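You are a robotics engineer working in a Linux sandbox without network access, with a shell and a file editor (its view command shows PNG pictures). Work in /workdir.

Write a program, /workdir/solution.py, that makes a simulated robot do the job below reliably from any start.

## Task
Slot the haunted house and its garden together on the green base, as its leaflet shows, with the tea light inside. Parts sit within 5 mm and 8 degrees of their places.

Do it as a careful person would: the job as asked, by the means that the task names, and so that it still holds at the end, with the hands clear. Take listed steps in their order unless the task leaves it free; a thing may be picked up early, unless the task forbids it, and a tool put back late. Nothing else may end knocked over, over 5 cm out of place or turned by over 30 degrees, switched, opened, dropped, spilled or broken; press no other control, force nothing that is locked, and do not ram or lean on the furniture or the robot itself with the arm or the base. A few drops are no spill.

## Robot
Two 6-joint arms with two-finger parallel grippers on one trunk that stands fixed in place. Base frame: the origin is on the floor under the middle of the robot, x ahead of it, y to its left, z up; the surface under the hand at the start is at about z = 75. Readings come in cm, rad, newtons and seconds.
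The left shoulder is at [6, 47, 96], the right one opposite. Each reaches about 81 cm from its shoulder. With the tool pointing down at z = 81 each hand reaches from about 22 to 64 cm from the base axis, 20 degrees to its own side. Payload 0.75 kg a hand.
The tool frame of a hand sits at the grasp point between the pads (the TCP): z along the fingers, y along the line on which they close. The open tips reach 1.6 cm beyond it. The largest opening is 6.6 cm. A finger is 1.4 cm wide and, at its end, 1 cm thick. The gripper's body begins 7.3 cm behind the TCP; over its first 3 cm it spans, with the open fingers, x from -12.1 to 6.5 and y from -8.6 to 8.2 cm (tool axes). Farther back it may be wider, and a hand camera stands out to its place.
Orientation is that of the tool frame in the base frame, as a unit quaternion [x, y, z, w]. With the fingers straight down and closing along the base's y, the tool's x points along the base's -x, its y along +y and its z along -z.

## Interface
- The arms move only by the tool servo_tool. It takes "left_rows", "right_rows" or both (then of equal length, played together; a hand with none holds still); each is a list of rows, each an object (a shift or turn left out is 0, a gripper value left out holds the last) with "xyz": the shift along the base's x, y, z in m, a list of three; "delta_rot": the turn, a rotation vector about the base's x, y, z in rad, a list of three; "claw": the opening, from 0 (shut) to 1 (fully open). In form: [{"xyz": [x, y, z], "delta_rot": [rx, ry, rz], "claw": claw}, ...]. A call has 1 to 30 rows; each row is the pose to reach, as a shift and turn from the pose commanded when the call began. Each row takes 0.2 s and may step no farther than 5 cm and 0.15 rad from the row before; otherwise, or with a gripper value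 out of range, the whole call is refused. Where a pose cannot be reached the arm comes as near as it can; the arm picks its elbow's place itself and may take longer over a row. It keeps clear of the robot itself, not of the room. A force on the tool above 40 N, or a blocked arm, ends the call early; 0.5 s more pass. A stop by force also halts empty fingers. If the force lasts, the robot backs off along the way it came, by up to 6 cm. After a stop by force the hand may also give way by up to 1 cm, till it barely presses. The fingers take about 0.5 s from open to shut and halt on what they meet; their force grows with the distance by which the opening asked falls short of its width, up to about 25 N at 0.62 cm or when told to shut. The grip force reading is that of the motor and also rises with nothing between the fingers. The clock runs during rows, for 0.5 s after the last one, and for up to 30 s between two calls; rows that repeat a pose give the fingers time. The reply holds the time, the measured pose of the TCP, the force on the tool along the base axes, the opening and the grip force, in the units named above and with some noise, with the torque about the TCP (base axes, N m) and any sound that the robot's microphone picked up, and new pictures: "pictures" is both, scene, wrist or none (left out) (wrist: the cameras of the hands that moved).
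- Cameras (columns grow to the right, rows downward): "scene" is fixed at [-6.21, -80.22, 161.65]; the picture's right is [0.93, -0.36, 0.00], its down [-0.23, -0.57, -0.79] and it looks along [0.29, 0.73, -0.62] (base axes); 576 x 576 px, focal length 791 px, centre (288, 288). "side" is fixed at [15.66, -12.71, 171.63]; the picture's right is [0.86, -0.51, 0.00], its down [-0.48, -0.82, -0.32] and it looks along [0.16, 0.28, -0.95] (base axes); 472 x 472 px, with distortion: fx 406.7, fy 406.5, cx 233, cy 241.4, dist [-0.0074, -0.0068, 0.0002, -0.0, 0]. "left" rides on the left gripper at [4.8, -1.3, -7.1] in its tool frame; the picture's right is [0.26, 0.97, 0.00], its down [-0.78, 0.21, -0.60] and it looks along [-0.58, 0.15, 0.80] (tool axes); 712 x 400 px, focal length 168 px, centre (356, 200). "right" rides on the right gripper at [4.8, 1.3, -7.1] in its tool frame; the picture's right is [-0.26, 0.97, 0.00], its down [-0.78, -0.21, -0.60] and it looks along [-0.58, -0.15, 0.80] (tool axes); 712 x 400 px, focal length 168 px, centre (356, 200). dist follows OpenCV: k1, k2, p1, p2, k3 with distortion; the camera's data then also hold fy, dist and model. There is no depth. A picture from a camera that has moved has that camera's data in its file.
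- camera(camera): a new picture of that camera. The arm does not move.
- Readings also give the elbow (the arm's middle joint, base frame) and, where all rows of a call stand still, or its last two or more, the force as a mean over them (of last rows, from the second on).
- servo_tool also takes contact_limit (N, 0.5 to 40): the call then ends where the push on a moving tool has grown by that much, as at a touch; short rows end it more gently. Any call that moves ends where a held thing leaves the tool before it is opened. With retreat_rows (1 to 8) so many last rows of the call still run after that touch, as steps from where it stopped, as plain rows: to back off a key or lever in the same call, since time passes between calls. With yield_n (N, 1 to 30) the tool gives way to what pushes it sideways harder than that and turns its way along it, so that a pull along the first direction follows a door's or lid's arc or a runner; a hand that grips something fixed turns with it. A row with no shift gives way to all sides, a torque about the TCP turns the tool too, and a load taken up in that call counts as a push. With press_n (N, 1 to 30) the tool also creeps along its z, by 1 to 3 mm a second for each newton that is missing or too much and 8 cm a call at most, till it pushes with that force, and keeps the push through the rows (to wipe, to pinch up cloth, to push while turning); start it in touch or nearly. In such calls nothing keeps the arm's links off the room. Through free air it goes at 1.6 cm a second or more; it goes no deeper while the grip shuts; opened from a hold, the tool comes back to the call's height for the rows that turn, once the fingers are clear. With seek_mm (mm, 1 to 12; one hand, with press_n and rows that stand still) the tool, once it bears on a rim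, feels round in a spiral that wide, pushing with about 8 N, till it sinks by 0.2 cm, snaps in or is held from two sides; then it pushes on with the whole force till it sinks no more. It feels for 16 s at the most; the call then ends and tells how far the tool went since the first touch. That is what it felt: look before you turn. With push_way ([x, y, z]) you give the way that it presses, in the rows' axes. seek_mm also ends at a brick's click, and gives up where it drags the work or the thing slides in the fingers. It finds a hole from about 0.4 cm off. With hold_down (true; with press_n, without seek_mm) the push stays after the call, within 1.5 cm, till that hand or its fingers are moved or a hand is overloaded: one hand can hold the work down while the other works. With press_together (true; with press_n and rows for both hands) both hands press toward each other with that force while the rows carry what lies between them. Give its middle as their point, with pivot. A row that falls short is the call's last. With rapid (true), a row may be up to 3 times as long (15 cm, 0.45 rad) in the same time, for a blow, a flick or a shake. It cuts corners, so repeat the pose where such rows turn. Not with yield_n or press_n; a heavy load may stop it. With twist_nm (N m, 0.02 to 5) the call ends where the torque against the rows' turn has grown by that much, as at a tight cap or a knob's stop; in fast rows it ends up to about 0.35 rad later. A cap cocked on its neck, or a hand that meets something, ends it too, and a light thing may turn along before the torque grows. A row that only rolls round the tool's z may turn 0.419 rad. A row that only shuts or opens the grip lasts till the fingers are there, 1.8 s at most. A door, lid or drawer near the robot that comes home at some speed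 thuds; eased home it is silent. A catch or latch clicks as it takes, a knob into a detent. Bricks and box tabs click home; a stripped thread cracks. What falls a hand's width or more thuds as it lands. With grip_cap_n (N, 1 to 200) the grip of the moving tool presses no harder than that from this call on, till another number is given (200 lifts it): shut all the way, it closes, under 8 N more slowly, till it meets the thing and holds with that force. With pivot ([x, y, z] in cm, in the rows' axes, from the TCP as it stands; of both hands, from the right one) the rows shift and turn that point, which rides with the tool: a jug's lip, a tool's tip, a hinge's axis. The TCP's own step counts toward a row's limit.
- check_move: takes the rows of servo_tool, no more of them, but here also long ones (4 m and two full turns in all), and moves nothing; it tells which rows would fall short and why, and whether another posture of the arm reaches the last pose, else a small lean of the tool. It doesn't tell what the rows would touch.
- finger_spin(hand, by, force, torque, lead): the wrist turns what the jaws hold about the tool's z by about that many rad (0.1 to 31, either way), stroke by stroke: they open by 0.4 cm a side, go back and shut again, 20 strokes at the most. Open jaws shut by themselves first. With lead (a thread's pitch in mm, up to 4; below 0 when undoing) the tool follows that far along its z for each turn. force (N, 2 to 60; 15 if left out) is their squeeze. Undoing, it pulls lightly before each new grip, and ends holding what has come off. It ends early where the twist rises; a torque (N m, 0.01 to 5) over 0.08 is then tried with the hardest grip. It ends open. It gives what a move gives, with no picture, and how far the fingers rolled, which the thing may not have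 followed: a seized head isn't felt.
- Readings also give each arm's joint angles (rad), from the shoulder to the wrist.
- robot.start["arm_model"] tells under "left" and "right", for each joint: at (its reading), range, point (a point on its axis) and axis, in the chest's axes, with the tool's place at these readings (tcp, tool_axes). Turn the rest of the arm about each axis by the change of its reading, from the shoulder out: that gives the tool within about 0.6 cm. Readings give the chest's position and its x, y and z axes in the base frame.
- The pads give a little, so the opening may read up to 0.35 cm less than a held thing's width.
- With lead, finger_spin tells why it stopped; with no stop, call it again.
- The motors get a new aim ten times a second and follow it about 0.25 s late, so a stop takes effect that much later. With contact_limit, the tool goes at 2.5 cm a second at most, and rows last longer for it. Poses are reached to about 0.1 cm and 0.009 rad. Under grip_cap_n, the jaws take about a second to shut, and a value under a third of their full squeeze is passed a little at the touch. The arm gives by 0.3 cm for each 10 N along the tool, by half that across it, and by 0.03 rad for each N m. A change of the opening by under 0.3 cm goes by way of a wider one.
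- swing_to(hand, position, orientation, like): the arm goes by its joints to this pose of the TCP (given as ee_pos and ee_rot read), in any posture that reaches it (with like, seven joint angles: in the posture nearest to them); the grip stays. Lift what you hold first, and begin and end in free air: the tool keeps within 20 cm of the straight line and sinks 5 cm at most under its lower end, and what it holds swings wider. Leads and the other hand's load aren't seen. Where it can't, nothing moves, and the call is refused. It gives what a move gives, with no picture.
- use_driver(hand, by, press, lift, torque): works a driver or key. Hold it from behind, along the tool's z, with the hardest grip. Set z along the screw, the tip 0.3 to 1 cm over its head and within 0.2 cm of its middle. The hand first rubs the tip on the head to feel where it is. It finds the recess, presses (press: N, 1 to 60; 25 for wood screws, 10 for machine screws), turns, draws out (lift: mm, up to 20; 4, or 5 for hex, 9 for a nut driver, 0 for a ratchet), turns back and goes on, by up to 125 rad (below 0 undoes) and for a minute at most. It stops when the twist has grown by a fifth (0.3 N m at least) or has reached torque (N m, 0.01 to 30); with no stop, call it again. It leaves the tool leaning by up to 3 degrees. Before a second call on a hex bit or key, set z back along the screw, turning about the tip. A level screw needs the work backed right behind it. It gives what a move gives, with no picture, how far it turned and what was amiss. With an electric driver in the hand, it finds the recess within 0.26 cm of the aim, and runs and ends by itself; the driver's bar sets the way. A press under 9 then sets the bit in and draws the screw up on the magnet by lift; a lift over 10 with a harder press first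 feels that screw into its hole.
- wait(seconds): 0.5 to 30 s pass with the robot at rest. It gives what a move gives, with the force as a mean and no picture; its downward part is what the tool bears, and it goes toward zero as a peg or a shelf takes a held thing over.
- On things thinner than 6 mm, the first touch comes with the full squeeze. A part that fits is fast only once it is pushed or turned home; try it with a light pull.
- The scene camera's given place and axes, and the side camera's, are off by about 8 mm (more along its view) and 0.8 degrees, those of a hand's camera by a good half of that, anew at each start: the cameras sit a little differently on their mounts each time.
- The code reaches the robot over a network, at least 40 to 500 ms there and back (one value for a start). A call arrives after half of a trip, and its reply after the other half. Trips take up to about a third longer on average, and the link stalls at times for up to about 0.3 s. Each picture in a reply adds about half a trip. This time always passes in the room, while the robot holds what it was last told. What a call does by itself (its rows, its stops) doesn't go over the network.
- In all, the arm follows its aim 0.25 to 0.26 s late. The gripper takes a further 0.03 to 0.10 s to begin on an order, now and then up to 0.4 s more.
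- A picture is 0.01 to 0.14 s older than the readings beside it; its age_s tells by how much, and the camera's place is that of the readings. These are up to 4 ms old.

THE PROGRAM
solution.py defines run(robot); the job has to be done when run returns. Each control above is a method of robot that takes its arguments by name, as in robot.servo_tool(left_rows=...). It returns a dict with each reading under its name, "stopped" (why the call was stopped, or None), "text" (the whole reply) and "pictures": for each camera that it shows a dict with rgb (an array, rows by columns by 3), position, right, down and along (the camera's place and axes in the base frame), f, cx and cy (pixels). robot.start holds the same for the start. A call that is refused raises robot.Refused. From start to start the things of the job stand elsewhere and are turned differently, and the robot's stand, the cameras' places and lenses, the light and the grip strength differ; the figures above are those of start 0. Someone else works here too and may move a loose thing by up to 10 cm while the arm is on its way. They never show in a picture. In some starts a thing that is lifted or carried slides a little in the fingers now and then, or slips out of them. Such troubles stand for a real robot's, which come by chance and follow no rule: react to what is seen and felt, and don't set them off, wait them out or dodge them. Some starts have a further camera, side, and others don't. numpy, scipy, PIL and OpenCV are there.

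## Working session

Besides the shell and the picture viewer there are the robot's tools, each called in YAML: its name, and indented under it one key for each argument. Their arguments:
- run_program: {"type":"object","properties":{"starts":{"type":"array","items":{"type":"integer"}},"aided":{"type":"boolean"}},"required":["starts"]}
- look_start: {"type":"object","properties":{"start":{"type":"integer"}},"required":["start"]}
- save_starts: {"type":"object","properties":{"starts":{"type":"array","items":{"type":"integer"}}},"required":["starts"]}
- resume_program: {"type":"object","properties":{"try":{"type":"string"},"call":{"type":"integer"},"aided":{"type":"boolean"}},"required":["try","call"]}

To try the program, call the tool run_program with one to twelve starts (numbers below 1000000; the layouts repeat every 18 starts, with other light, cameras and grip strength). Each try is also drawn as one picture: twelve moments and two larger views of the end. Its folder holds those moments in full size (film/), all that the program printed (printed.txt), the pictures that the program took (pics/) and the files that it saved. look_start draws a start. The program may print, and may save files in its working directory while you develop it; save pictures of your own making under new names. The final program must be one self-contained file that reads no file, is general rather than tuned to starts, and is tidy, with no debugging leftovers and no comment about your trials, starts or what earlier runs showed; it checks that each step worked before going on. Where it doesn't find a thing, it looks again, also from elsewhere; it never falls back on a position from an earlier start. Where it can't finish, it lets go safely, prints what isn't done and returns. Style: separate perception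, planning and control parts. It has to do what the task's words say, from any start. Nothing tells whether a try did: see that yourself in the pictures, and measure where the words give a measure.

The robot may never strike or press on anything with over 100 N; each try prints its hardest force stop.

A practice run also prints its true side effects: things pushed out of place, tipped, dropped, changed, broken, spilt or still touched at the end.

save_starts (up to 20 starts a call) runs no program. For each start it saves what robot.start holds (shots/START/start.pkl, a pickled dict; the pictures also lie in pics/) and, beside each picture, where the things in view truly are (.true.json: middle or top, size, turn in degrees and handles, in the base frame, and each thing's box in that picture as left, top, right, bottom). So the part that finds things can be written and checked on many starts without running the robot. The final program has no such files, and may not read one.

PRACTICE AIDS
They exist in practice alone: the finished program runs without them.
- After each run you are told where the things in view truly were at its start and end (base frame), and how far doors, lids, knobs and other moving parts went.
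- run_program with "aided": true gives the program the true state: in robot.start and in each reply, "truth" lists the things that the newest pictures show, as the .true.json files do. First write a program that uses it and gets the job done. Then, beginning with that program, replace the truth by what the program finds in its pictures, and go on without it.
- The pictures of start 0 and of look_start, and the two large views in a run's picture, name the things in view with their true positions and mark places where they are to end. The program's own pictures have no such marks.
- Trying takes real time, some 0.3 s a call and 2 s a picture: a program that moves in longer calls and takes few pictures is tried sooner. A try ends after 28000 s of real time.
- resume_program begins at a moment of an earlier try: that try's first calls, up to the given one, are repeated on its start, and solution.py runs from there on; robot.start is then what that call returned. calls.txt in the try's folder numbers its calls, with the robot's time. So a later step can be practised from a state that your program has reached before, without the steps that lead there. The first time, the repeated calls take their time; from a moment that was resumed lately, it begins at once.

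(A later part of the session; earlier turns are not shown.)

```bash
cd /workdir && cat dev/src/m3*.py
```

```text
# ==================================================================================================
# Planning
# ==================================================================================================

FREE = 2.5
ROOMY, TIGHT = np.array([1.0, 1.3, 1.5]), np.array([0.35, 0.7, 0.5])
GRASP_ERROR = np.array([0.1, 0.4, 0.15])
STEEP, STEEPEST = 52.0, 66.0
UNSTEADY = ("roof", "bat")
TABLE = box(-50, 150, -150, 150, TABLE_Z - 10, TABLE_Z, HIDDEN)
UNSEEN = (box(0, 150, -150, 150, TABLE_Z, TABLE_Z + 13, HIDDEN), box(58, 150, -150, 150, TABLE_Z, 101, HIDDEN))
ROOM_WALL = box(-100, 150, 59, 100, 0, 200, HIDDEN)
NEIGHBOURS = box(-20, 30, -60, -17, -BOARD, 3.0, HIDDEN)
GRIP_AXES = pose(yaw=90, roll=180)
HAND_DOWN = pose(yaw=180, roll=180)


class Setback(Exception):
    """A step did not work out, and the part has to be looked at afresh."""


def outline_points(solids, pitch):
    points = np.concatenate([np.r_[solid.corners, solid.edge_point] for solid in solids])
    return points[np.unique(np.round(points / pitch), axis=0, return_index=True)[1]]


FINGER_POINTS = {sign: np.r_[FINGERS[sign][0].corners, outline_points(FINGERS[sign], 1.0)] for sign in (-1, 1)}
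PALM_POINTS = {side: outline_points([*PALM, CAMERA_HOUSING[side]], 1.5) for side in SIDES}
FOREARM_POINTS = outline_points([FOREARM], 3.0)


def other(side):
    return SIDES[1 - SIDES.index(side)]


def reachable(chain, tool, longest=0.98, straightest=0.3):
    """The joints for a tool pose, if they stay off their limits and off a straight elbow or wrist."""
    joints = chain.solve(tool)
    if joints is None or joints[4] < straightest or stretch(chain, tool) > longest:
        return None
    return joints if within_limits(chain, joints, 0.14) else None


def within_limits(chain, joints, margin):
    """Whether joints keep a margin from their ends. The shoulder, which reads truest, needs less."""
    margin = margin * np.array([1, 0.2, 1, 1, 1, 1])
    return bool((joints > chain.limits[:, 0] + margin).all() and (joints < chain.limits[:, 1] - margin).all())


def stretch(chain, tool):
    """The share of the arm's length that a tool pose takes."""
    length = np.linalg.norm(chain.elbow - chain.shoulder) + np.linalg.norm(chain.wrist - chain.elbow)
    return np.linalg.norm(apply(tool @ inverse(chain.tool), chain.wrist) - chain.shoulder) / length


def from_blocks(blocks, points):
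    """The least distance of points from convex blocks, each (frame's inverse, solid, margin)."""
    return min(solid.distance(apply(frame, points)).min() - margin for frame, solid, margin in blocks)


class Obstacles:
    """What one arm has to keep clear of: the ground, the robot's body and the things."""

    def __init__(self, world, side, without=None, with_other_arm=True):
        self.side, self.chain, self.error = side, world.chains[side], world.error(side)
        self.ground = [(np.eye(4), TABLE, 0.0)]
        self.ground += [(inverse(world.frame(name)), SHAPES[name].solids[0], 0.0)
                        for name in BOARDS if name in world.local]
        self.body = [(np.eye(4), STAND, 0.0)]
        self.body += [(pose(*-chain.shoulder), solid, 0.0) for chain in world.chains.values() for solid in ARM_FOOT]
        self.blocks = [(np.eye(4), solid, 0.0) for solid in UNSEEN]
        if "leaflet" in world.local:
            self.blocks = [(inverse(world.frame("leaflet")), SHAPES["leaflet"].solids[0], 0.0),
                           (inverse(world.frame("garden rack")), NEIGHBOURS, 0.0)]
        self.blocks.append((np.eye(4), ROOM_WALL, 0.0))
        clouds = [np.zeros((1, 4))]
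        for name in world.things():
            if SHAPES[name].kind != "fixture" and name != without and world.parent[name] != side:
                points = apply(world.frame(name), SHAPES[name].points)
                unsteady = name in UNSTEADY and world.parent[name] == "base" and name != SUPPORT.get(without)
                clouds.append(np.c_[points, np.full(len(points), 0.4 * unsteady)])
        self.points, self.margins = np.split(np.concatenate(clouds), [3], axis=1)
        self.tree = cKDTree(self.points)
        if with_other_arm:
            self.add_arm(world, other(side))

    def add_arm(self, world, side):
        tool = world.frame(side)
        self.blocks += [(inverse(tool @ local), solid, 0.5) for solid, local in hand_solids(side, world.gaps[side])]
        self.blocks.append((inverse(world.chains[side].forearm(world.true_joints(side))), FOREARM, 1.5))

    def part_clearance(self, name, frame):
        points = apply(frame, SHAPES[name].points[::2])
        return min(from_blocks(self.ground + self.body + self.blocks, points),
                   self.tree.query(points, distance_upper_bound=6)[0].min())

    def from_hand(self, tool, gap, points, margins=0.0):
        """The least distance of points from the hand."""
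        points = apply(inverse(tool), points)
        near = (np.abs(points - [-3, 0, -10]) < [14, 13, 16]).all(1)
        points, margins = points[near], np.broadcast_to(margins, near.shape)[near]
        return min((solid.distance(points - local[:3, 3]) - margins).min(initial=np.inf)
                   for solid, local in hand_solids(self.side, gap))

    def clearances(self, joints, gap):
        """The least distances of hand and forearm from the ground, the body and the things.

        The robot guards its body by its readings, so the hand has to be clear of it by these as well.
        """
        tool = self.chain.forward(joints)
        hand = np.concatenate([PALM_POINTS[self.side]] +
                              [FINGER_POINTS[sign] + [0, sign * gap / 2, 0] for sign in (-1, 1)])
        arm = np.r_[apply(tool, hand), apply(self.chain.forearm(joints), FOREARM_POINTS)]
        body = from_blocks(self.body, arm)
        if body < FREE + 2:
            body = min(body, from_blocks(self.body, apply(self.chain.forward(joints - self.error), hand)))
        things = min(from_blocks(self.blocks, arm), self.from_hand(tool, gap, self.points, self.margins[:, 0]))
        return np.array([from_blocks(self.ground, arm), body, things])

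    def clearance(self, joints, gap):
        return self.clearances(joints, gap).min()


class Traveller:
    """Finds ways through free air for one arm and what it holds, while its fingers go to a `gap`."""

    def __init__(self, world, side, gap=None, with_other_arm=True):
        self.chain, self.start = world.chains[side], world.true_joints(side)
        self.gaps = [world.gaps[side]] + ([gap] if gap and abs(gap - world.gaps[side]) > 0.3 else [])
        self.obstacles = Obstacles(world, side, with_other_arm=with_other_arm)
        self.load = world.held(side)
        self.grip = world.local.get(self.load)

    def clearance(self, joints):
        least = min(self.obstacles.clearance(joints, gap) for gap in self.gaps)
        if self.load:
            least = min(least, self.obstacles.part_clearance(self.load, self.chain.forward(joints) @ self.grip))
        return least

    def raised(self, tool, height, slant=0.0):
        """The joints for a pose this much higher, drawn towards the shoulder where the reach is short."""
        inward = unit((self.chain.shoulder - tool[:3, 3]) * [1, 1, 0])
        for draw in (0, 0.05, 0.12, 0.25, 0.5, 1.0):
            lifted = moved(tool, height * (UP + slant + draw * inward))
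            if stretch(self.chain, lifted) < 0.986 - 0.0012 * min(height, 10):
                joints = self.chain.solve(lifted)
                if joints is not None and within_limits(self.chain, joints, 0.1):
                    return joints
        return None

    def slant(self, tool):
        """The sideways shift for each cm of height with which hand and load rise most freely from a pose."""
        def crowding(slant):
            rises = [self.raised(tool, height, slant) for height in (1, 2, 3, 4.5, 6, 8)]
            return sum(9 if joints is None else max(1.8 - self.clearance(joints), 0) ** 2 for joints in rises)

        backwards = tool[:3, 2] / tool[2, 2] - UP
        return min((0 * backwards, backwards / 2, backwards), key=crowding)

    def free_above(self, tool, least=0.0, slant=0.0):
        """The joints for the lowest pose above a tool pose that lies in free air, or else the freest."""
        best = (-np.inf, None)
        for height in np.arange(least, least + 17, 1.0):
            joints = self.raised(tool, height, slant)
            if joints is not None:
                best = max(best, (min(self.clearance(joints), FREE), joints), key=lambda entry: entry[0])
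                if best[0] >= FREE:
                    break
        return best[1]

    def _is_clear(self, stations, needed):
        for start, end in zip(stations, stations[1:]):
            count = int(np.abs((end - start) * [60, 60, 45, 25, 25, 12]).max() / 1.5) + 2
            shares = np.random.default_rng(0).permutation(np.linspace(0, 1, count))
            if any(self.clearance(start + share * (end - start)) < needed for share in shares):
                return False
        return True

    def route(self, goal, squeeze=0.0):
        """Stations in joint space that lead to the goal, by way of higher poses or a detour if need be.

        The way may pass things nearer than is usual by `squeeze`.
        """
        @functools.cache
        def tops(height):
            ends = self.start, goal
            found = [self.raised(tool, height - tool[2, 3]) if height > (tool := self.chain.forward(end))[2, 3]
                     else end for end in ends]
            usable = all(top is not None and self._is_clear([end, top], needed) for end, top in zip(ends, found))
            return found if usable else None

        needed = min(FREE - 0.5 - squeeze, min(map(self.clearance, (self.start, goal))) - 0.3 - squeeze / 3)
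        draws = np.random.default_rng(0).standard_normal((16, 6)) * [0.3, 0.2, 0.3, 0.3, 0.3, 0.3]
        high = [0.5, 0, 0, 0.5, 0.5, 0.5] * (self.start + goal) + [0, -0.3, 1.7, 0, 0, 0]
        detours = [[parking(self.chain)], *([joints] for joints in high + draws
                                            if joints[4] > 0.3 and within_limits(self.chain, joints, 0.14))]
        for between, height in itertools.product([[], *detours], (0, 92, 97, 102, 108, 114)):
            if tops(height) and self._is_clear(stations := [tops(height)[0], *between, tops(height)[1]], needed):
                return [*stations, goal]
        return None

    def any_route(self, goal):
        """The roomiest of the routes, down to a narrow one."""
        return next(filter(None, (self.route(goal, squeeze) for squeeze in (0.0, 0.5, 1.0))), None)


def parking(chain):
    """The joints at which an arm is out of the other's way."""
    return chain.solve(moved(HAND_DOWN, chain.shoulder + [24, -np.sign(chain.shoulder[1]) * 8, 10]))


@dataclass
class Place:
    """A pose for a part, given in a parent, and the heights over it at which the part enters a guide."""

    parent: str
    local: np.ndarray
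    entries: tuple = (0.0,)
    final: bool = False

    def frame(self, world):
        return world.frame(self.parent) @ self.local


def final_place(name):
    parent = SUPPORT.get(name, "base")
    local = inverse(STEPS.get(parent, np.eye(4))) @ STEPS[name]
    return Place(parent, local, ENTRIES.get(name, (TAB_DEPTH,)), True)


class Descent:
    """The way of a held part down to a place: at a slant while it is high, and then straight.

    `aside` shifts the aim along the x and y of the place.
    """

    def __init__(self, world, name, place):
        self.world, self.name, self.place = world, name, place
        self.side, self.grip = world.parent[name], world.local[name]
        self.clear, self.slant, self.aside = place.entries[0] + 1.0, 0.0, (0.0, 0.0)
        traveller = Traveller(world, self.side, with_other_arm=False)
        self.slant = traveller.slant(self.tool(self.clear))
        self.top = traveller.free_above(self.tool(self.clear), 1, self.slant)

    def tool(self, height):
        """The tool's pose that has the part this high over its place."""
        shift = height * UP + max(height - self.clear, 0) * self.slant
        frame = moved(self.place.frame(self.world) @ pose(*self.aside), shift)
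        return frame @ inverse(self.world.local[self.name])

    def joints(self, height):
        joints = self.world.chains[self.side].solve(self.tool(height))
        if joints is None:
            raise Setback("the place is out of reach")
        return joints

    def height(self):
        return self.world.frame(self.name)[2, 3] - self.place.frame(self.world)[2, 3]

    def stray(self):
        """How far the part's lowest end stands off along the x and y of the place."""
        return (inverse(self.place.frame(self.world)) @ self.world.frame(self.side) @ self.foot())[:2, 3]

    def foot(self):
        """The part's lowest end in the tool frame."""
        return self.world.local[self.name] @ pose(z=SHAPES[self.name].foot[1])


def pad(name):
    """The point of the tool that comes to a part's hold."""
    return TIP - 0.5 * SHAPES[name].round * UP


def hold_of(name, grip):
    _, y, z = apply(grip, pad(name))
    holds = SHAPES[name].waists if edgewise(name, grip) else SHAPES[name].pinches
    return min(holds, key=lambda hold: np.hypot(hold.y - y, hold.z - z))


def opening(name, grip, releasing=False):
    """The gap with which the fingers come to a part, or leave it."""
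    width = hold_of(name, grip).width
    return min(MAX_GAP, width + ((1.8, 1.1) if width > PLY else (1.6, 0.8))[releasing])


@functools.cache
def grips(name, fallen):
    """The ways to take a part, each as a grip and a cost.

    A plate that lies flat is taken by its edges, with the lower corner of the slanting finger tips.
    """
    shape = SHAPES[name]
    if shape.kind == "plate" and fallen:
        return [(pose(0, hold.y, hold.z, pitch=sign * slope, roll=180) @
                 pose(*[0.49 * sign * np.sign(90 - slope), 0, 0] - TIP), hold.cost)
                for hold in shape.waists for sign in (-1, 1) for slope in (33, 39, 45, 51, 57, 72, 90, 108, 126)]
    limit = 162 if shape.kind == "pumpkin" or fallen else 63 if shape.round else 45
    twists = (0, -22, 22, -44, 44, -66, 66) if shape.kind == "pumpkin" else (0,)
    return [(pose(0, hold.y, hold.z, pitch=twist, roll=tilt) @ GRIP_AXES @ pose(*-pad(name)),
             hold.cost + abs(twist) / 4)
            for hold in shape.pinches for twist in twists for tilt in range(-limit, limit + 1, 18 if twist else 9)]


def spins(name):
    """The turns about its own z that leave a part as it is."""
    return [pose(yaw=yaw) for yaw in range(0, 360, 15 if SHAPES[name].round else 180)]


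def levelled(name, frame):
    """The pose of a round part, spun so that its y is level."""
    rise = frame[2, :2]
    if SHAPES[name].round and np.linalg.norm(rise) > 0.2:
        return frame @ pose(yaw=np.degrees(np.arctan2(rise[1], rise[0])))
    return frame


class Handling:
    """Rates the ways in which the arms can take a part from a pose or leave it there.

    The part has to go straight up from that pose, or come straight down to it, by `rise`. The grip that
    a hand already has on it is measured, so it needs no room for the error of a grasp.
    """

    def __init__(self, world, name, frame, taking, rise=0.0):
        self.name, self.frame, self.chains = name, levelled(name, frame), world.chains
        self.taking, self.rise = taking, rise
        self.held, self.measured = world.parent[name] in SIDES, inverse(world.local[name])
        self.obstacles = {side: Obstacles(world, side, name, with_other_arm=False) for side in SIDES}
        self.own = apply(self.frame, SHAPES[name].points)
        self.spun, self.reached, self.rated = self.frame @ np.array(spins(name)), {}, {}

    def postures(self, side, grip):
        """The spins at which an arm reaches a grip, each with a cost that leaves out the obstacles."""
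        chain, key = self.chains[side], (side, grip.tobytes())
        if key not in self.reached:
            tools, found = self.spun @ grip, []
            leans = np.degrees(np.arccos(np.clip(-tools[:, 2, 2], -1, 1)))
            for index in np.flatnonzero((leans < STEEPEST) & (np.abs(tools[:, 2, 1]) < 0.4)):
                tool, lean = tools[index], leans[index]
                if (joints := reachable(chain, tool, 0.99, 0.17)) is None:
                    continue
                length = max(stretch(chain, tool), stretch(chain, moved(tool, self.rise * UP)))
                if length < 0.997:
                    excesses = [(lean - (STEEPEST if self.held else STEEP)) / 3,
                                (length - 0.94) / 0.03, (length - 0.98) / 0.003,
                                (joints[1] - 1.05) / 0.06, (joints[1] - 1.16) / 0.01,
                                (0.7 - joints[4]) / 0.3, (0.32 - joints[4]) / 0.04]
                    strains = [lean / 25, tool[2, 1] / 0.12, joints[5] / 3.5, *np.maximum(excesses, 0)]
                    found.append((np.square(strains).sum(), joints, self.spun[index]))
            self.reached[key] = sorted(found, key=lambda entry: entry[0])
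        return self.reached[key]

    def best(self, side, grip):
        """The least cost of a grip, and the part's pose with the spin that gives it."""
        key, best = (side, grip.tobytes()), (np.inf, None)
        if key not in self.rated:
            for cost, joints, frame in self.postures(side, grip):
                if cost < best[0]:
                    cost += self._crowding(side, joints, frame, grip, best[0] - cost)
                    best = min(best, (cost, frame), key=lambda entry: entry[0])
            self.rated[key] = best
        return self.rated[key]

    def _crowding(self, side, joints, frame, grip, bound):
        """The cost of the tightest spots on the way straight up from a grip."""
        obstacles, least, cost = self.obstacles[side], np.full(3, np.inf), 0.0
        tool, gap = frame @ grip, opening(self.name, grip, not self.taking)
        away = -tool[:3, 2] if edgewise(self.name, grip) else UP
        spared = GRASP_ERROR * (self.held and np.allclose(grip, self.measured))
        for height in (0, 1.5, 3.5, 6, 9):
            joints = self.chains[side].solve(moved(tool, height * UP)) if height else joints
            if joints is None:
                return cost if height > max(self.rise, 3.5) else np.inf
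            least = np.minimum(least, obstacles.clearances(joints, gap) + spared)
            if least.min() < -0.1 or obstacles.from_hand(moved(tool, height * away), gap, self.own) < 0.03:
                return np.inf
            cost = ([2, 8, 5] * np.maximum(ROOMY - least, 0) ** 2 + 30 * np.maximum(TIGHT - least, 0)).sum()
            if cost > bound:
                break
        return cost


def best_leg(source, target, choices, limit=np.inf):
    """The cheapest of the (side, grip, cost) choices that suits both ends, as (cost, side, grip).

    Where none is cheaper than the limit, that is returned, with no side and no grip.
    """
    ends, bounds, best = [end for end in (source, target) if end], [], (limit, None, None)
    for side, grip, cost in choices:
        if cost < limit and all(end.postures(side, grip) for end in ends):
            bounds.append((cost + sum(end.postures(side, grip)[0][0] for end in ends), side, grip, cost))
    for bound, side, grip, cost in sorted(bounds, key=lambda entry: entry[0]):
        if bound < best[0]:
            for end in ends:
                cost += end.best(side, grip)[0] if cost < best[0] else 0
            best = min(best, (cost, side, grip), key=lambda entry: entry[0])
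    return best


def spare_slots(world, name):
    """Free slots or holes of the base in which a part can stand for a while."""
    shape = SHAPES[name]
    half, lowest = shape.foot
    places = {"plate": [Place("base", pose(x, y, -TAB_DEPTH - lowest), (TAB_DEPTH,))
                        for x, y, length in sorted(SLOTS["base"], key=lambda slot: -slot[2]) if length >= half],
              "pumpkin": [Place("base", pose(x, y), (PEG,)) for x, y in HOLES["base"]]}.get(shape.kind, [])
    obstacles = Obstacles(world, SIDES[0], name, with_other_arm=False)
    return [place for place in places
            if obstacles.tree.query(apply(place.frame(world), shape.points))[0].min() > 0.8]


def spare_ground(world, name, boards=BOARDS):
    """Free, even spots on the boards where a part can lie for a while."""
    shape, found = SHAPES[name], []
    obstacles = Obstacles(world, SIDES[0], name, with_other_arm=False)
    support = 2.0 if shape.round else shape.radius - 1.5
    for board in boards:
        half_x, half_y = SHAPES[board].corners.max(0)[:2] - support - 0.5
        pits = [(x, y + along) for x, y, half in SLOTS[board] for along in np.linspace(-half, half, 7)]
        pits += [*HOLES[board], *([(3, 0), *arc(3, 0, 2)] if board == "base" else [])]
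        for spot in itertools.product(np.arange(-half_x, half_x, 1.0), np.arange(-half_y, half_y, 1.0)):
            centre = apply(world.frame(board), [*spot, 1.5])
            room = obstacles.tree.query(centre)[0] - shape.radius
            if room > 2.4 and (not shape.round or np.linalg.norm(np.subtract(pits, spot), axis=1).min() > 1.9):
                far = max(np.linalg.norm(centre - world.chains[side].shoulder) for side in SIDES)
                found.append((far - 2 * min(room, 5), board, spot, centre))
    kept = []
    for _, board, spot, centre in sorted(found, key=lambda entry: entry[0]):
        if len(kept) < 5 and all(np.linalg.norm(centre - entry[2]) > 6 for entry in kept):
            kept.append((board, spot, centre))
    tips = {"pumpkin": shape.rests[1:], "plate": (90,)}.get(shape.kind, shape.rests[:1 + tipped(world.frame(name))])
    rests = [resting(shape, tip, yaw) for tip in tips for yaw in (range(0, 360, 90) if tip else (0,))]
    finger_room = 0.3 * (shape.kind == "plate")
    return [Place(board, pose(*spot, finger_room) @ rest) for board, spot, _ in kept for rest in rests]


def above_free_spot(world, name):
    """Joints from which a held part can be lowered on to a free spot just as it hangs, or None."""
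    side, shape = world.parent[name], SHAPES[name]
    traveller = Traveller(world, side, with_other_arm=False)
    bottom = np.r_[world.centre(name)[:2], apply(world.frame(name), shape.corners)[:, 2].min()]
    for place in spare_ground(world, name):
        tool = moved(world.frame(side), apply(place.frame(world), shape.centre) - bottom)
        joints = reachable(traveller.chain, tool)
        if joints is not None and traveller.obstacles.clearance(joints, MAX_GAP) > 0:
            return traveller.free_above(tool, 2)
    return None


@dataclass
class Transfer:
    """One arm takes a part from `source` with a grip and leaves it at a place."""

    cost: float
    side: str
    grip: np.ndarray
    source: np.ndarray
    place: Place


RELAY_COST = 7.0
JAM_COST = 20.0
STRANDED = 40.0


def built_up(world, name):
    """A copy of the world in which the steps before that of a part are done."""
    later = world.copy()
    for part in itertools.takewhile(lambda part: part != name, STEPS):
        later.put(part, "base", STEPS[part], SEATED)
    return later


def plan_transfer(world, name, failed=(), jammed=(), later=None):
    """The next move of a part: to its final place or, where no grip serves both ends, to a spare one.

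    Grips like the `failed` (side, grip) cost more, and so do the places at which the part, held as it is,
    has `jammed`. Given a `later` world, the part is set aside on a rack.
    """
    def surcharge(side, grip):
        return 3 * sum(side == hand and np.abs(to_twist(inverse(grip) @ tried) / spread(1, 12)).max() < 1
                       for hand, tried in failed)

    def toll(place):
        return JAM_COST * sum(np.linalg.norm((place.frame(world) - jam.frame(world))[:3, 3]) < 1 for jam in jammed)

    def choices(frame):
        return [(side, grip, cost + surcharge(side, grip))
                for side in SIDES for grip, cost in grips(name, tipped(frame))]

    def stops():
        if not later:
            yield from ((place, RELAY_COST) for place in spare_slots(world, name))
        if SHAPES[name].kind != "plate" or tipped(world.frame(name)):
            yield from ((place, RELAY_COST + 4) for place in spare_ground(world, name, BOARDS[bool(later):]))

    holder = world.parent[name] if world.parent[name] in SIDES else None
    first = [(holder, inverse(world.local[name]), 0)] if holder else choices(world.frame(name))
    source = None if holder else Handling(world, name, world.frame(name), True)
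    final = final_place(name)
    goal = Handling(later or world, name, final.frame(later or world), False, final.entries[0])
    direct = [(side, grip, cost + toll(final)) for side, grip, cost in first]
    best = (np.inf,) * 5 if later else (*best_leg(source, goal, direct), goal, final)
    for place, detour in stops():
        if best[0] < detour + 4:
            break
        stop, detour = Handling(world, name, place.frame(world), True), detour + toll(place)
        cost, side, grip = best_leg(source, stop, first, best[0] - detour - 2)
        if side and (holder or mismatch(SHAPES[name], stop.frame, source.frame) > 1):
            onward = Handling(later, name, place.frame(world), True) if later else stop
            second = choices(onward.frame)
            from_above = [(hand, way, price + angle_between(way[:3, 2], -UP) / 3) for hand, way, price in second]
            rest, last, _ = best_leg(onward, goal, second, best[0] - detour - cost)
            cost += detour + (rest if last else STRANDED + best_leg(onward, None, from_above)[0])
            best = min(best, (cost, side, grip, stop, place), key=lambda option: option[0])
    cost, side, grip, target, place = best
    if not np.isfinite(cost):
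        return None
    local = inverse(world.frame(place.parent)) @ target.best(side, grip)[1]
    return Transfer(cost, side, grip, source and source.best(side, grip)[1], replace(place, local=local))


def hemmed_in(world, name):
    """Whether a part had better be set aside before the others go up round it."""
    later = built_up(world, name)
    left = plan_transfer(later, name)
    if left and left.cost < 25:
        return False
    aside = plan_transfer(world, name, later=later)
    return bool(aside) and (not left or aside.cost + 5 < left.cost)


def sight_line(side):
    """A frame at a hand's camera whose z points at the part of the picture that the fingers leave free."""
    return pose(*CAMERA_MOUNT[side][:3, 3], pitch=-12)


def viewpoints(world, side, target, obstacles, elevations=(25, 42, 60), distances=(17, 22, 29)):
    """For each direction, the nearest reachable and free pose from which a camera looks at a point."""
    for elevation, azimuth in itertools.product(elevations, range(0, 360, 30)):
        for distance, spin in itertools.product(distances, (180, 0, 90, -90)):
            sight = pose(*target, yaw=azimuth, pitch=-90 - elevation) @ pose(z=-distance, yaw=spin)
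            tool = sight @ inverse(sight_line(side))
            joints = reachable(world.chains[side], tool)
            if (joints is not None and abs(joints[3]) < 1.4 and stretch(world.chains[side], tool) < 0.96 and
                    obstacles.clearance(joints, MAX_GAP) > FREE + 0.7):
                yield joints
                break


def blur_left(world, side, joints, name):
    """How uncertain a part's corners would still be after a look from these joints."""
    twin = world.supposing(side, joints)
    twin.gaps[side] = MAX_GAP
    edges = visible_edges(twin, View(twin, side), name)
    weight = edges.weight * np.where(edges.known.all(1), 1, 0.5)
    weight *= min(1.0, INDEPENDENT_EDGES / (weight.sum() + 1e-9))
    shape = SHAPES[name]
    carry = adjoint(pose(*shape.centre))
    prior = carry @ np.diag(spread((0.3 if shape.round else 0.1, 0.3, 0.3), 4) ** 2) @ carry.T
    after = np.linalg.inv(np.linalg.inv(prior) + (edges.rows.T * weight) @ edges.rows / EDGE_NOISE ** 2)
    corners = shape.corners * [0, 0, 1] if shape.round else shape.corners
    pull = np.concatenate([np.broadcast_to(np.eye(3), (len(corners), 3, 3)), -skew(corners)], axis=2)
    return np.sqrt(np.einsum("nij,jk,nik->", pull, after, pull) / len(corners))


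def best_viewpoints(world, side, name, obstacles):
    """Joints from which an arm can look at a part, the most telling first."""
    target, now = world.centre(name), world.true_joints(side)
    found = list(viewpoints(world, side, target, obstacles))
    if world.gaps[side] > MAX_GAP - 0.5 and obstacles.clearance(now, MAX_GAP) > FREE:
        found.append(now)
    return sorted(found, key=lambda joints: blur_left(world, side, joints, name) + 0.008 * np.abs(joints - now).max())


def search_viewpoint(world, side, spot, taken, distances):
    """Joints from which an arm looks closely down at a spot, away from the camera places already taken."""
    chain, now = world.chains[side], world.true_joints(side)

    def cost(joints):
        camera = apply(chain.forward(joints), CAMERA_MOUNT[side][:3, 3])
        apart = min([np.linalg.norm(camera - place) for place in taken] + [14])
        return np.abs(joints - now).max() - apart / 3 + np.linalg.norm(camera - spot) / 3

    obstacles = Obstacles(world, side, with_other_arm=False)
    return min(viewpoints(world, side, spot, obstacles, (45, 60, 75), distances), key=cost, default=None)
```

```bash
cd /workdir && grep -n "tall tree" runs/043_start95/trace.txt | head -20; awk '/take tall tree left/{f=1} f{print; n++} n>45{exit}' runs/043_start95/trace.txt; cat dev/u1.py; cat dev/q1.py
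```

```text
295:[420 798s] ===== tall tree 
296:[420 798s] take tall tree right lean 9 pinch [0.  0.  7.4] at [ 55.02 -18.37  75.36] tilt 0 -> base False
305:[432 820s] put tall tree right base False [-7.4 -7.8 -1. ]
312:[445 855s]   enter -> tall tree e 1.0 aside [0. 0.] h 0.93 off [0.03 0.16] F 0.3
313:[449 858s]   lower tall tree floor None force 8.0: 0.62(2) 0.43(2) 0.06(6) 0.01(11)
318:[454 867s] take tall tree left lean 9 pinch [ 0.  -2.2  6.8] at [36.14  4.34 75.36] tilt 0 -> forked tree True
330:[470 896s] put tall tree left forked tree True [0. 0. 0.]
333:tall tree: the arm did not get through
336:[473 908s] put tall tree left forked tree True [0. 0. 0.]
338:tall tree: the arm did not get through
341:[476 916s] put tall tree left forked tree True [0. 0. 0.]
343:tall tree: the arm did not get through
345:[478 924s] put tall tree left forked tree True [0. 0. 0.]
347:tall tree: the arm did not get through
348:tall tree: the arms keep meeting things, so it is left
371:[485 937s]    look l: base (247, 0.0) [('l', 'base', (247, 0.0)), ('l', 'wall rack', (348, 0.17)), ('l', 'forked tree', (77, 0.01)), ('l', 'tall tree', (144, 0.05)), ('l', 'bat', (43, 0.0)), ('l', 'roof', (158, 0.0)), ('l', 'first fence', (111, 0.0))]
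374:[488 948s]    look r: base (303, 0.07) [('r', 'base', (303, 0.07)), ('r', 'wall rack', (107, 0.03)), ('r', 'door wall', (71, 0.0)), ('r', 'tall tree', (44, 0.18)), ('r', 'bat', (41, 0.08)), ('r', 'roof', (121, 0.05)), ('r', 'first side wall', (42, 0.02))]
395:Not done: door wall, rear wall, first side wall, second side wall, roof, bat, forked tree, tall tree, gravestone, ghost, moon, first pumpkin, second pumpkin, gate, first fence, second fence
[454 867s] take tall tree left lean 9 pinch [ 0.  -2.2  6.8] at [36.14  4.34 75.36] tilt 0 -> forked tree True
[454 867s] park right
[457 880s]    look l: base (264, 0.75) F (50, 0.78)  in base [-7.41 -7.6  -1.06] [-0.13 -0.1  -0.13] 
[458 882s]     settle 1 calls -> 0.6 [-0.16 -0.13 -0.19] [-0.09 -0.4   0.09]
[459 885s]     line True asked [-0.14 -0.18 -4.43] got [-0.22 -0.09 -4.13] force [0.9, -1.9, 0.7] gap 1.93
[462 888s]     settle 3 calls -> 0.4 [-0.    0.03  0.02] [ 0.62  0.24 -0.  ]
[463 889s]   grip -> 0.38 gap 0.32 force 0.5
[465 891s]   grip -> 0.00 gap 0.22 force 32.6
[467 893s]     line True asked [0.  0.  1.6] got [-0.12  0.16  0.69] force [-0.8, 0.6, -7.9] gap 0.22
[468 894s]     line True asked [0.12 0.24 0.91] got [0.03 0.08 0.38] force [5.0, -12.7, -5.8] gap 0.22
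[470 896s]    find base 1 False  3.6s
[470 896s]    look l: base (183, 0.01) F (107, 0.76)  in base [-7.53 -8.    2.42] [-7.82  1.83 -1.07] tip [-0.03 -2.16  6.84] lean 17 True [('l', 'base', (183, 0.01)), ('l', 'door wall', (104, 0.08)), ('l', 'roof', (145, 0.02)), ('l', 'first side wall', (37, 0.13))]
[470 896s] put tall tree left forked tree True [0. 0. 0.]
[471 906s]    TEXT left hand out of reach, approached as far as the arm can: row 19 (row 19: joint 5 at its end (1 is at the shoulder); short by 1.7 cm and 0.105 rad)
[471 906s]    TEXT heard: thud
tall tree: the arm did not get through
[473 908s]    find base 1 False  3.1s
[473 908s]    look l: base (169, 0.06) F (123, 0.21)  in base [ 2.66 10.73 20.18] [-3.89 -4.59 85.07] tip [-0.03 -2.16  6.84] lean 17 False [('l', 'base', (169, 0.06)), ('l', 'roof', (146, 0.02)), ('l', 'second fence', (58, 0.28))]
[473 908s] put tall tree left forked tree True [0. 0. 0.]
[474 914s]    STOP stopped in row 3 (left hand): the force on the tool passed its limit at 44 N (the readings are from after the 
tall tree: the arm did not get through
[476 916s]    find base 1 False  3.4s
[476 916s]    look l: base (193, 0.04) F (51, 0.29)  in base [ 2.9  12.28 19.75] [-3.49 -4.63 87.95] tip [-0.03 -2.16  6.84] lean 17 False [('l', 'base', (193, 0.04)), ('l', 'wall rack', (111, 0.32)), ('l', 'roof', (161, 0.01)), ('l', 'second fence', (52, 0.32))]
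[476 916s] put tall tree left forked tree True [0. 0. 0.]
[477 923s]    STOP stopped in row 4 (left hand): the force on the tool passed its limit at 43 N (the readings are from after the 
tall tree: the arm did not get through
[478 924s]    look l: base (159, 0.03) F (115, 0.11)  in base [ 5.85 14.31 18.57] [-7.26 -5.46 94.05] tip [-0.03 -2.16  6.84] lean 17 False [('l', 'base', (159, 0.03)), ('l', 'wall rack', (167, 0.22)), ('l', 'forked tree', (38, 0.03)), ('l', 'roof', (177, 0.0)), ('l', 'second fence', (69, 0.26))]
[478 924s] put tall tree left forked tree True [0. 0. 0.]
[479 927s]    STOP stopped in row 4 (left hand): the force on the tool passed its limit at 44 N (the readings are from after the 
tall tree: the arm did not get through
tall tree: the arms keep meeting things, so it is left
[480 929s]    TEXT heard: thud, thud
[481 930s]    STOP stopped in row 4 (left hand): the held thing left the tool; the commanded pose is now the measured one
[481 930s]     line False asked [ 0.    0.   -4.61] got [-0.02  0.09 -1.1 ] force [-0.6, 0.7, -1.7] gap 0.0
[482 932s]   grip -> 1.10 gap 1.09 force 0.0
[483 933s] ===== gravestone 
gravestone: the arms keep meeting things, so it is left
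[483 933s] ===== ghost 
ghost: the arms keep meeting things, so it is left
[483 933s] ===== moon 
moon: the arms keep meeting things, so it is left
[483 933s] ===== first pumpkin 
first pumpkin: the arms keep meeting things, so it is left
[483 933s] ===== second pumpkin 
second pumpkin: the arms keep meeting things, so it is left
[483 933s] ===== gate 
import glob,re,numpy as np
rows=[]
for f in sorted(glob.glob('runs/02[56]_start*/trace.txt')):
    L=open(f).read().split('\n');name=None
    for i,l in enumerate(L):
        m=re.search(r'\] take (.*?) (left|right) lean (\d+).* at \[(.*?)\] tilt (\d+)',l)
        if m: name=m.group(1);z=m.group(4)
        if re.search(r'asked \[ ?-?0\. +-?0\. +1\.6\]',l):
            seq=[]
            for k in L[i:i+6]:
                m=re.search(r'line (\w+) asked \[(.*?)\] got \[(.*?)\] force \[(.*?)\]',k)
                if not m: break
                seq.append((float(m.group(3).split()[2]),float(m.group(4).split(',')[2])))
            rows.append((f[5:16],name,seq))
r=np.array([s[0] for _,_,s in rows if s]);print(len(r))
for lo,hi in((-1,.2),(.2,.5),(.5,.8),(.8,1.0),(1.0,1.2),(1.2,3)):
    m=(r[:,0]>=lo)&(r[:,0]<hi);print(lo,hi,m.sum(),np.sort(r[m,1])[:12])
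for f,n,s in rows:
    if len(s)>1 or s[0][0]<0.6: print(f,n,s)
import sys;sys.path.insert(0,'dev')
from lk import *
L=log(sys.argv[1]);side=sys.argv[2]
for n in range(int(sys.argv[3]),int(sys.argv[4])+1):
    e=L.get(n)
    if e is None: continue
    if n==int(sys.argv[3]) and len(sys.argv)>5: print(e.keys())
    r=e.get('reply',e)
    rows=e.get('args',{}).get(side+'_rows') if 'args' in e else None
    print(n,r.get('time_s'),r.get(side+'_ee_pos'),'F',r.get(side+'_wrist_force'),'T',r.get(side+'_wrist_torque'),'gap',r.get(side+'_finger_gap'),r.get(side+'_gripper_force'),len(rows) if rows else None,np.round(np.array(rows[-1]['xyz'])*100,2) if rows else '',(r.get('stopped') or '')[:70])
```

```bash
cd /workdir && sed -n 1,260p dev/src/m1*.py
```

```text
# ==================================================================================================
# Models of the kit and of the hands
# ==================================================================================================

TABLE_Z = 75.0
SIDES = ("left", "right")

# OPEN stands for whatever the models don't cover, HIDDEN for the robot's own bulk.
(OPEN, HIDDEN, FINGER, GREEN, SAND, SLOT, BURNT, RECESS, PINE, OAK, DOWEL, PURPLE, YELLOW, MOON, ORANGE,
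 BARK, BLACK, GREY, WHITE, SLATE, FLAME, STEM, PAPER) = range(23)
COLOURS = np.array([
    (170, 165, 160), (70, 64, 58), (80, 72, 64), (150, 175, 96), (235, 212, 160), (42, 32, 22),
    (95, 65, 45), (84, 63, 49), (235, 192, 140), (190, 150, 102), (160, 128, 90), (145, 86, 134),
    (260, 196, 82), (290, 250, 112), (240, 122, 55), (145, 97, 63), (75, 62, 55), (152, 140, 130),
    (255, 235, 216), (70, 62, 58), (300, 240, 150), (120, 115, 45), (270, 250, 232)], np.float32)

PLY = 0.3
BOARD = 1.5
TAB_DEPTH = 1.0
MOUTH = 0.57
PLATE_AXES = np.array([[0, 0, 1, 0], [1, 0, 0, 0], [0, 1, 0, 0], [0, 0, 0, 1]], float)


@dataclass
class Hold:
    """A place on a part for the finger tips, what they span there and how much it is shunned."""

    y: float
    z: float
    width: float = PLY
    cost: float = 0.0


@dataclass
class Shape:
    """What a thing looks like and how it may be held.

    A plate stands in its own y-z plane with its shoulders at z = 0. `pinches` are the holds for
    fingers that close along x, and `waists` those on the edges of a plate that has fallen flat.
    `foot` is the half width and the lowest z of what goes into a slot. `rests` are the ways in which
    it may lie on a level surface, as the turn about its y in degrees.
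    """

    solids: list
    kind: str = "fixture"
    pinches: tuple = ()
    waists: tuple = ()
    foot: tuple = (0.0, 0.0)
    rests: tuple = (0,)

    @property
    def round(self):
        return self.kind in ("light", "pumpkin")

    def __post_init__(self):
        self.corners = np.concatenate([solid.corners for solid in self.solids])
        self.centre = (self.corners.min(0) + self.corners.max(0)) / 2
        points = np.concatenate([solid.edge_point for solid in self.solids] +
                                [solid.surface(0.5)[0] for solid in self.solids] + [self.corners])
        self.points = points[np.unique(np.round(points / 0.3), axis=0, return_index=True)[1]]
        self.radius = np.linalg.norm(self.corners - self.centre, axis=1).max()

    def skin(self):
        """Samples of the surface as rows of point, normal, material and area; rare colours count more."""
        pitch, rows = self.radius / (5 if self.round else 11), []
        for solid in self.solids:
            points, faces = solid.surface(pitch, 0.02)
            rows.append(np.c_[points, solid.normal[faces], solid.material[faces],
                              np.full(len(faces), pitch ** 2)])
        rows = np.concatenate(rows)
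        for material in np.unique(rows[:, 6]):
            rows[rows[:, 6] == material, 7] /= max(np.mean(rows[:, 6] == material), 0.03) ** 0.35
        return rows[rows[:, 6] != OPEN]


def resting(shape, tip, yaw=0.0):
    """The pose of a shape, tipped over by so many degrees, with its centre over the origin."""
    turn = pose(yaw=yaw, pitch=tip)
    x, y, _ = apply(turn, shape.centre)
    return moved(turn, [-x, -y, -apply(turn, shape.corners)[:, 2].min()])


def mirrored(*pieces):
    """The whole outline from the pieces of its right half, which run from bottom to top."""
    half = np.concatenate([np.asarray(piece, float).reshape(-1, 2) for piece in pieces])
    return np.r_[half, (half * [-1, 1])[::-1][half[::-1, 0] > 1e-6]]


def tab(half_width, middle=0.0):
    """The outline of a chamfered tab; of one in the middle, only the right half."""
    right = np.array([(half_width - 0.15, -TAB_DEPTH), (half_width, -0.75), (half_width, 0)])
    return np.r_[right[::-1] * [-1, 1], right] + [middle, 0] if middle else right


def window(middle, half_width, bottom, top):
    return np.r_[[(middle - half_width, bottom), (middle + half_width, bottom)],
                 arc(middle, top - half_width, half_width, 0, 180, 7)]


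def plywood(outline, paint, decals=(), frame=np.eye(4)):
    """A plate cut from plywood, painted alike on both faces and burnt at the edges."""
    both = [(level(loop, PLY / 2), colour) for loop, colour in decals]
    both += [(level(loop, -PLY / 2)[::-1], colour) for loop, colour in decals]
    return loft([level(outline, z) for z in (-PLY / 2, PLY / 2)], BURNT, paint, both,
                frame @ PLATE_AXES, convex=False)


def plate(outline, paint, decals, pinches, waists=()):
    """A flat part, with the (y, z, cost) of its pinches and the (z, width) of its waists."""
    lowest = outline[:, 1].min()
    foot = np.abs(outline[outline[:, 1] < lowest + 0.5, 0]).max(), lowest
    return Shape([plywood(outline, paint, decals)], "plate",
                 tuple(Hold(y, z, PLY, cost) for y, z, cost in pinches),
                 tuple(Hold(0, z, width) for z, width in waists), foot, (90, 0))


def plates():
    """The flat parts of the kit. A pinch high over a narrow tab is shunned, as it can lever the tab fast."""
    gable = [(5.2, 0), (5.2, 6.2), (4.42, 6.83), (4.19, 6.3), (4.19, 3.1), (3.81, 3.1), (3.81, 6.3),
             (3.58, 6.85), (3.58, 7.51), (0, 10.4)]
    gable_pinches = ((0, 8.2, 0), (1.6, 7.2, 1), (-1.6, 7.2, 1))
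    pickets = [[(y + 0.35, 2.1), (y + 0.35, 2.55), (y, 3.0), (y - 0.35, 2.55), (y - 0.35, 2.1)]
               for y in (3.85, 2.75, 1.65, 0.55)]
    both = (-1, 1)
    return {
        "rear wall": plate(
            mirrored(tab(2.2), gable), PURPLE,
            [(window(1.72 * s, 0.82, 2.58, 5.4), YELLOW) for s in both],
            gable_pinches),
        "door wall": plate(
            mirrored(tab(0.8, 2.4), gable), PURPLE,
            [(window(2.52 * s, 0.62, 2.16, 4.62), YELLOW) for s in both] +
            [(window(0, 1.12, 0.04, 4.05), ORANGE), (arc(0, 7.0, 1.12), YELLOW)],
            gable_pinches),
        "side wall": plate(
            mirrored([(2.78, 0), (3.01, 0.55), (3.01, 3.1), (3.39, 3.1), (3.39, 0.55), (3.62, 0),
                      (4.4, 0), (4.4, 6.6)]), PURPLE,
            [(window(1.1 * s, 0.68, 2.17, 5.05), YELLOW) for s in both], ((0, 4.7, 0),)),
        "fence": plate(
            mirrored(tab(2.8), [(4.2, 0)], *pickets), WHITE,
            [(rectangle(1.1 * k - 0.2, 1.1 * k + 0.2, 0.75, 1.6), OPEN) for k in range(-3, 4)],
            ((0, 1.2, 0), (2.2, 1.7, 1), (-2.2, 1.7, 1))),
        "moon": plate(
            mirrored(tab(1.0), [(1.5, 0), (0.38, 0.8)], arc(0, 8.8, 2.31, -80.5, 90, 14)), MOON,
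            [(mirrored([(1.48, 0), (0.38, 0.8)]), BLACK), (rectangle(-0.38, 0.38, 0.8, 6.5), BLACK)],
            ((0, 2.7, 0), (0, 3.6, 0.5), (0, 8.6, 12)), ((8.8, 4.6), (5.2, 0.76), (3.2, 0.76))),
        "forked tree": plate(
            mirrored(tab(1.2), [(1.7, 0), (0.85, 0.8), (0.8, 4.42), (2.0, 6.3), (3.05, 7.25),
                                (2.8, 7.6), (2.1, 7.0), (2.03, 8.25), (2.8, 9.25), (2.55, 9.5),
                                (1.97, 8.95), (1.87, 9.8), (1.32, 9.8), (1.6, 6.85), (0.45, 5.15),
                                (0.19, 4.8), (0.19, 2.2)]), BARK, [],
            ((0, 3.4, 0), (1.75, 6.3, 5), (-1.75, 6.3, 5)), ((3.5, 1.6), (2.2, 1.65))),
        "tall tree": plate(
            mirrored([(0.19, 2.2), (0.19, 0.55), (0.42, 0), (1.7, 0), (0.84, 0.85), (0.7, 5.58),
                      (2.45, 6.7), (2.9, 8.8), (2.38, 8.92), (2.03, 7.05), (0.52, 6.08),
                      (0.1, 10.8)]), BARK, [],
            ((0, 7.4, 0), (0, 9.0, 1), (2.2, 6.8, 1.5), (-2.2, 6.8, 1.5)), ((4.6, 1.45), (3.3, 1.55))),
        "ghost": plate(
            mirrored(tab(1.4), [(2.0, 0), (1.6, 2.22), (2.2, 3.2)], arc(0, 4.2, 1.41, -23, 90, 7)),
            WHITE, [(arc(0, 3.5, 0.3, count=8), BLACK)] +
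            [(arc(0.5 * s, 4.45, 0.24, count=8), BLACK) for s in both], ((0, 3.6, 0),), ((4.3, 2.8), (2.1, 3.3))),
        "gate": plate(
            mirrored(tab(1.64), [(2.2, 0)], arc(0, 2.4, 2.21, 0, 90, 7)), ORANGE,
            [(rectangle(0.7 * k - 0.12, 0.7 * k + 0.12, 0.6, top), BLACK)
             for k, top in zip(range(-2, 3), (3.15, 3.65, 3.8, 3.65, 3.15))],
            ((0, 2.9, 0), (0, 3.3, 0.7)), ((2.0, 4.4),)),
        "gravestone": plate(
            mirrored(tab(0.8), [(1.4, 0)], arc(0, 2.4, 1.41, 0, 90, 6)), GREY,
            [(rectangle(-0.15, 0.15, 1.15, 3.0), BLACK), (rectangle(-0.7, 0.7, 2.15, 2.45), BLACK)],
            ((0, 2.0, 0),), ((2.0, 2.8),)),
        "bat": plate(
            mirrored([(0.19, 0.78), (0.19, 0.35), (0.38, 0), (0.62, 0), (0.68, 1.3), (1.3, 1.68),
                      (1.9, 1.45), (2.25, 2.0), (2.9, 2.02), (2.45, 3.27), (1.5, 3.0), (0.6, 2.48),
                      (0.5, 3.2), (0.2, 2.8)]), BLACK, [],
            ((0, 2.05, 0), (1.4, 1.7, 1), (-1.4, 1.7, 1)), ((0.75, 1.3),)),
    }


RIDGE = 0.386
CREST = 1.8
EAVES = 4.89


def roof():
    """Two slabs, a keel and a notched crest. The ridge runs along y, with the origin under it."""
    slabs = [loft([level([(0, 0), (6.05, -EAVES), (6.24, -4.656), (0, RIDGE)], z) for z in (-4.6, 4.6)],
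                  SLATE, BURNT, frame=pose(yaw=yaw) @ PLATE_AXES) for yaw in (90, -90)]
    keel = loft([level(rectangle(-0.85, 0.85, -y, y), z) for y, z in ((2.4, -1.75), (2.95, -0.7))], DOWEL)
    crest = plywood(mirrored([(3.2, -0.1), (3.2, CREST), (0.42, CREST), (0.19, CREST - 0.55),
                              (0.19, CREST - 1.0)]), ORANGE, frame=pose(z=RIDGE))
    return Shape(slabs + [keel, crest], "roof", (Hold(0, RIDGE + 0.35),))


def tea_light():
    """Where the fingers find no room beside its body, they take it by its plastic flame."""
    return Shape([lathe([(1.88, 0), (1.88, 1.68)], WHITE, 24),
                  lathe([(0.25, 1.95), (0.42, 2.55), (0.3, 3.15), (0.06, 3.8)], FLAME, 8)],
                 "light", (Hold(0, 1.3, 3.8), Hold(0, 1.6, 3.8, 1.0), Hold(0, 2.65, 0.8, 2.5)), rests=(0, 90, 132))


PEG = 0.8


def pumpkin():
    """The origin is where the peg leaves the body."""
    return Shape([lathe([(0.5, 0), (1.15, 0.3), (1.38, 0.95), (1.32, 1.5), (1.02, 2.05)], ORANGE),
                  lathe([(0.16, -PEG), (0.29, -0.6), (0.29, 0.02)], OAK, 8),
                  lathe([(0.2, 2.03), (0.17, 2.8)], STEM, 8)],
                 "pumpkin", (Hold(0, 1.1, 2.76),), foot=(0.29, -PEG), rests=(0, 48, 110))


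def board(half_x, half_y, paint, sides, decals):
    """A slab with its origin in the middle of its top."""
    outline = rectangle(-half_x, half_x, -half_y, half_y)
    return Shape([loft([level(outline, z) for z in (-BOARD, 0)], sides, paint,
                       [(level(loop, 0), colour) for loop, colour in decals])])


def slot_marks(slots, width):
    """The dark openings of slots, each given as (x, y, half the length of the tab that it takes)."""
    lip = width / 2 - 0.12
    return [(rectangle(x - width / 2, x + width / 2, y - half - lip, y + half + lip), SLOT)
            for x, y, half in slots]


SLOTS = {
    "base": ((6.4, -10.3, 1.0), (6.2, 0, 2.2), (4.3, 10, 1.2), (1.0, -10.3, 1.4), (-0.2, 2.4, 0.8),
             (-0.2, -2.4, 0.8), (-2.8, 10, 0.8), (-7.4, 7.8, 2.8), (-7.4, -7.8, 2.8), (-7.4, 0, 1.64)),
    "wall rack": ((10.5, 0, 2.2), (6.3, 2.4, 0.8), (6.3, -2.4, 0.8), (2.1, 0, 4.4), (-2.1, 0, 4.4),
                  (-6.3, 0, 2.8), (-10.5, 0, 2.8)),
    "garden rack": ((8.8, 0, 1.0), (4.6, 4.2, 1.2), (4.6, -4.4, 1.7), (0.4, 4.2, 1.64), (0.4, -4.0, 1.4),
                    (-3.8, 4.2, 0.8), (-3.8, -3.8, 0.68)),
}
HOLES = {"base": ((-3.9, 4.2), (-3.9, -5.2)), "wall rack": (), "garden rack": ((-8.6, 3.0), (-8.6, -3.0))}
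RECESS_DEPTH = 0.4
LEAFLET_LEAN = 31.0


def fixtures():
    holes = {name: [(arc(x, y, 0.46 if name == "base" else 0.34, count=10), SLOT) for x, y in spots]
             for name, spots in HOLES.items()}
    path = [([(-8.95, -1.9), (-0.33, -0.97), (-0.33, 0.97), (-8.95, 1.9)], SAND)]
    recess = [(arc(3, 0, 2.03, count=24), RECESS)]
    return {
        "base": board(8.97, 13.47, GREEN, SLOT,
                      path + recess + holes["base"] + slot_marks(SLOTS["base"], MOUTH)),
        "wall rack": board(12.55, 6.0, OAK, DOWEL, slot_marks(SLOTS["wall rack"], 0.36)),
        "garden rack": board(10.8, 8.0, PINE, DOWEL,
                             holes["garden rack"] + slot_marks(SLOTS["garden rack"], 0.36)),
        "leaflet": Shape([box(0, 0.3, -21.4, 21.4, 0, 31.2, PAPER, pose(pitch=LEAFLET_LEAN))]),
    }


def kit():
    """The shape of every thing by its name."""
    shapes = {**fixtures(), **plates(), "roof": roof(), "tea light": tea_light(), "pumpkin": pumpkin()}
    for name in ("side wall", "fence", "pumpkin"):
```

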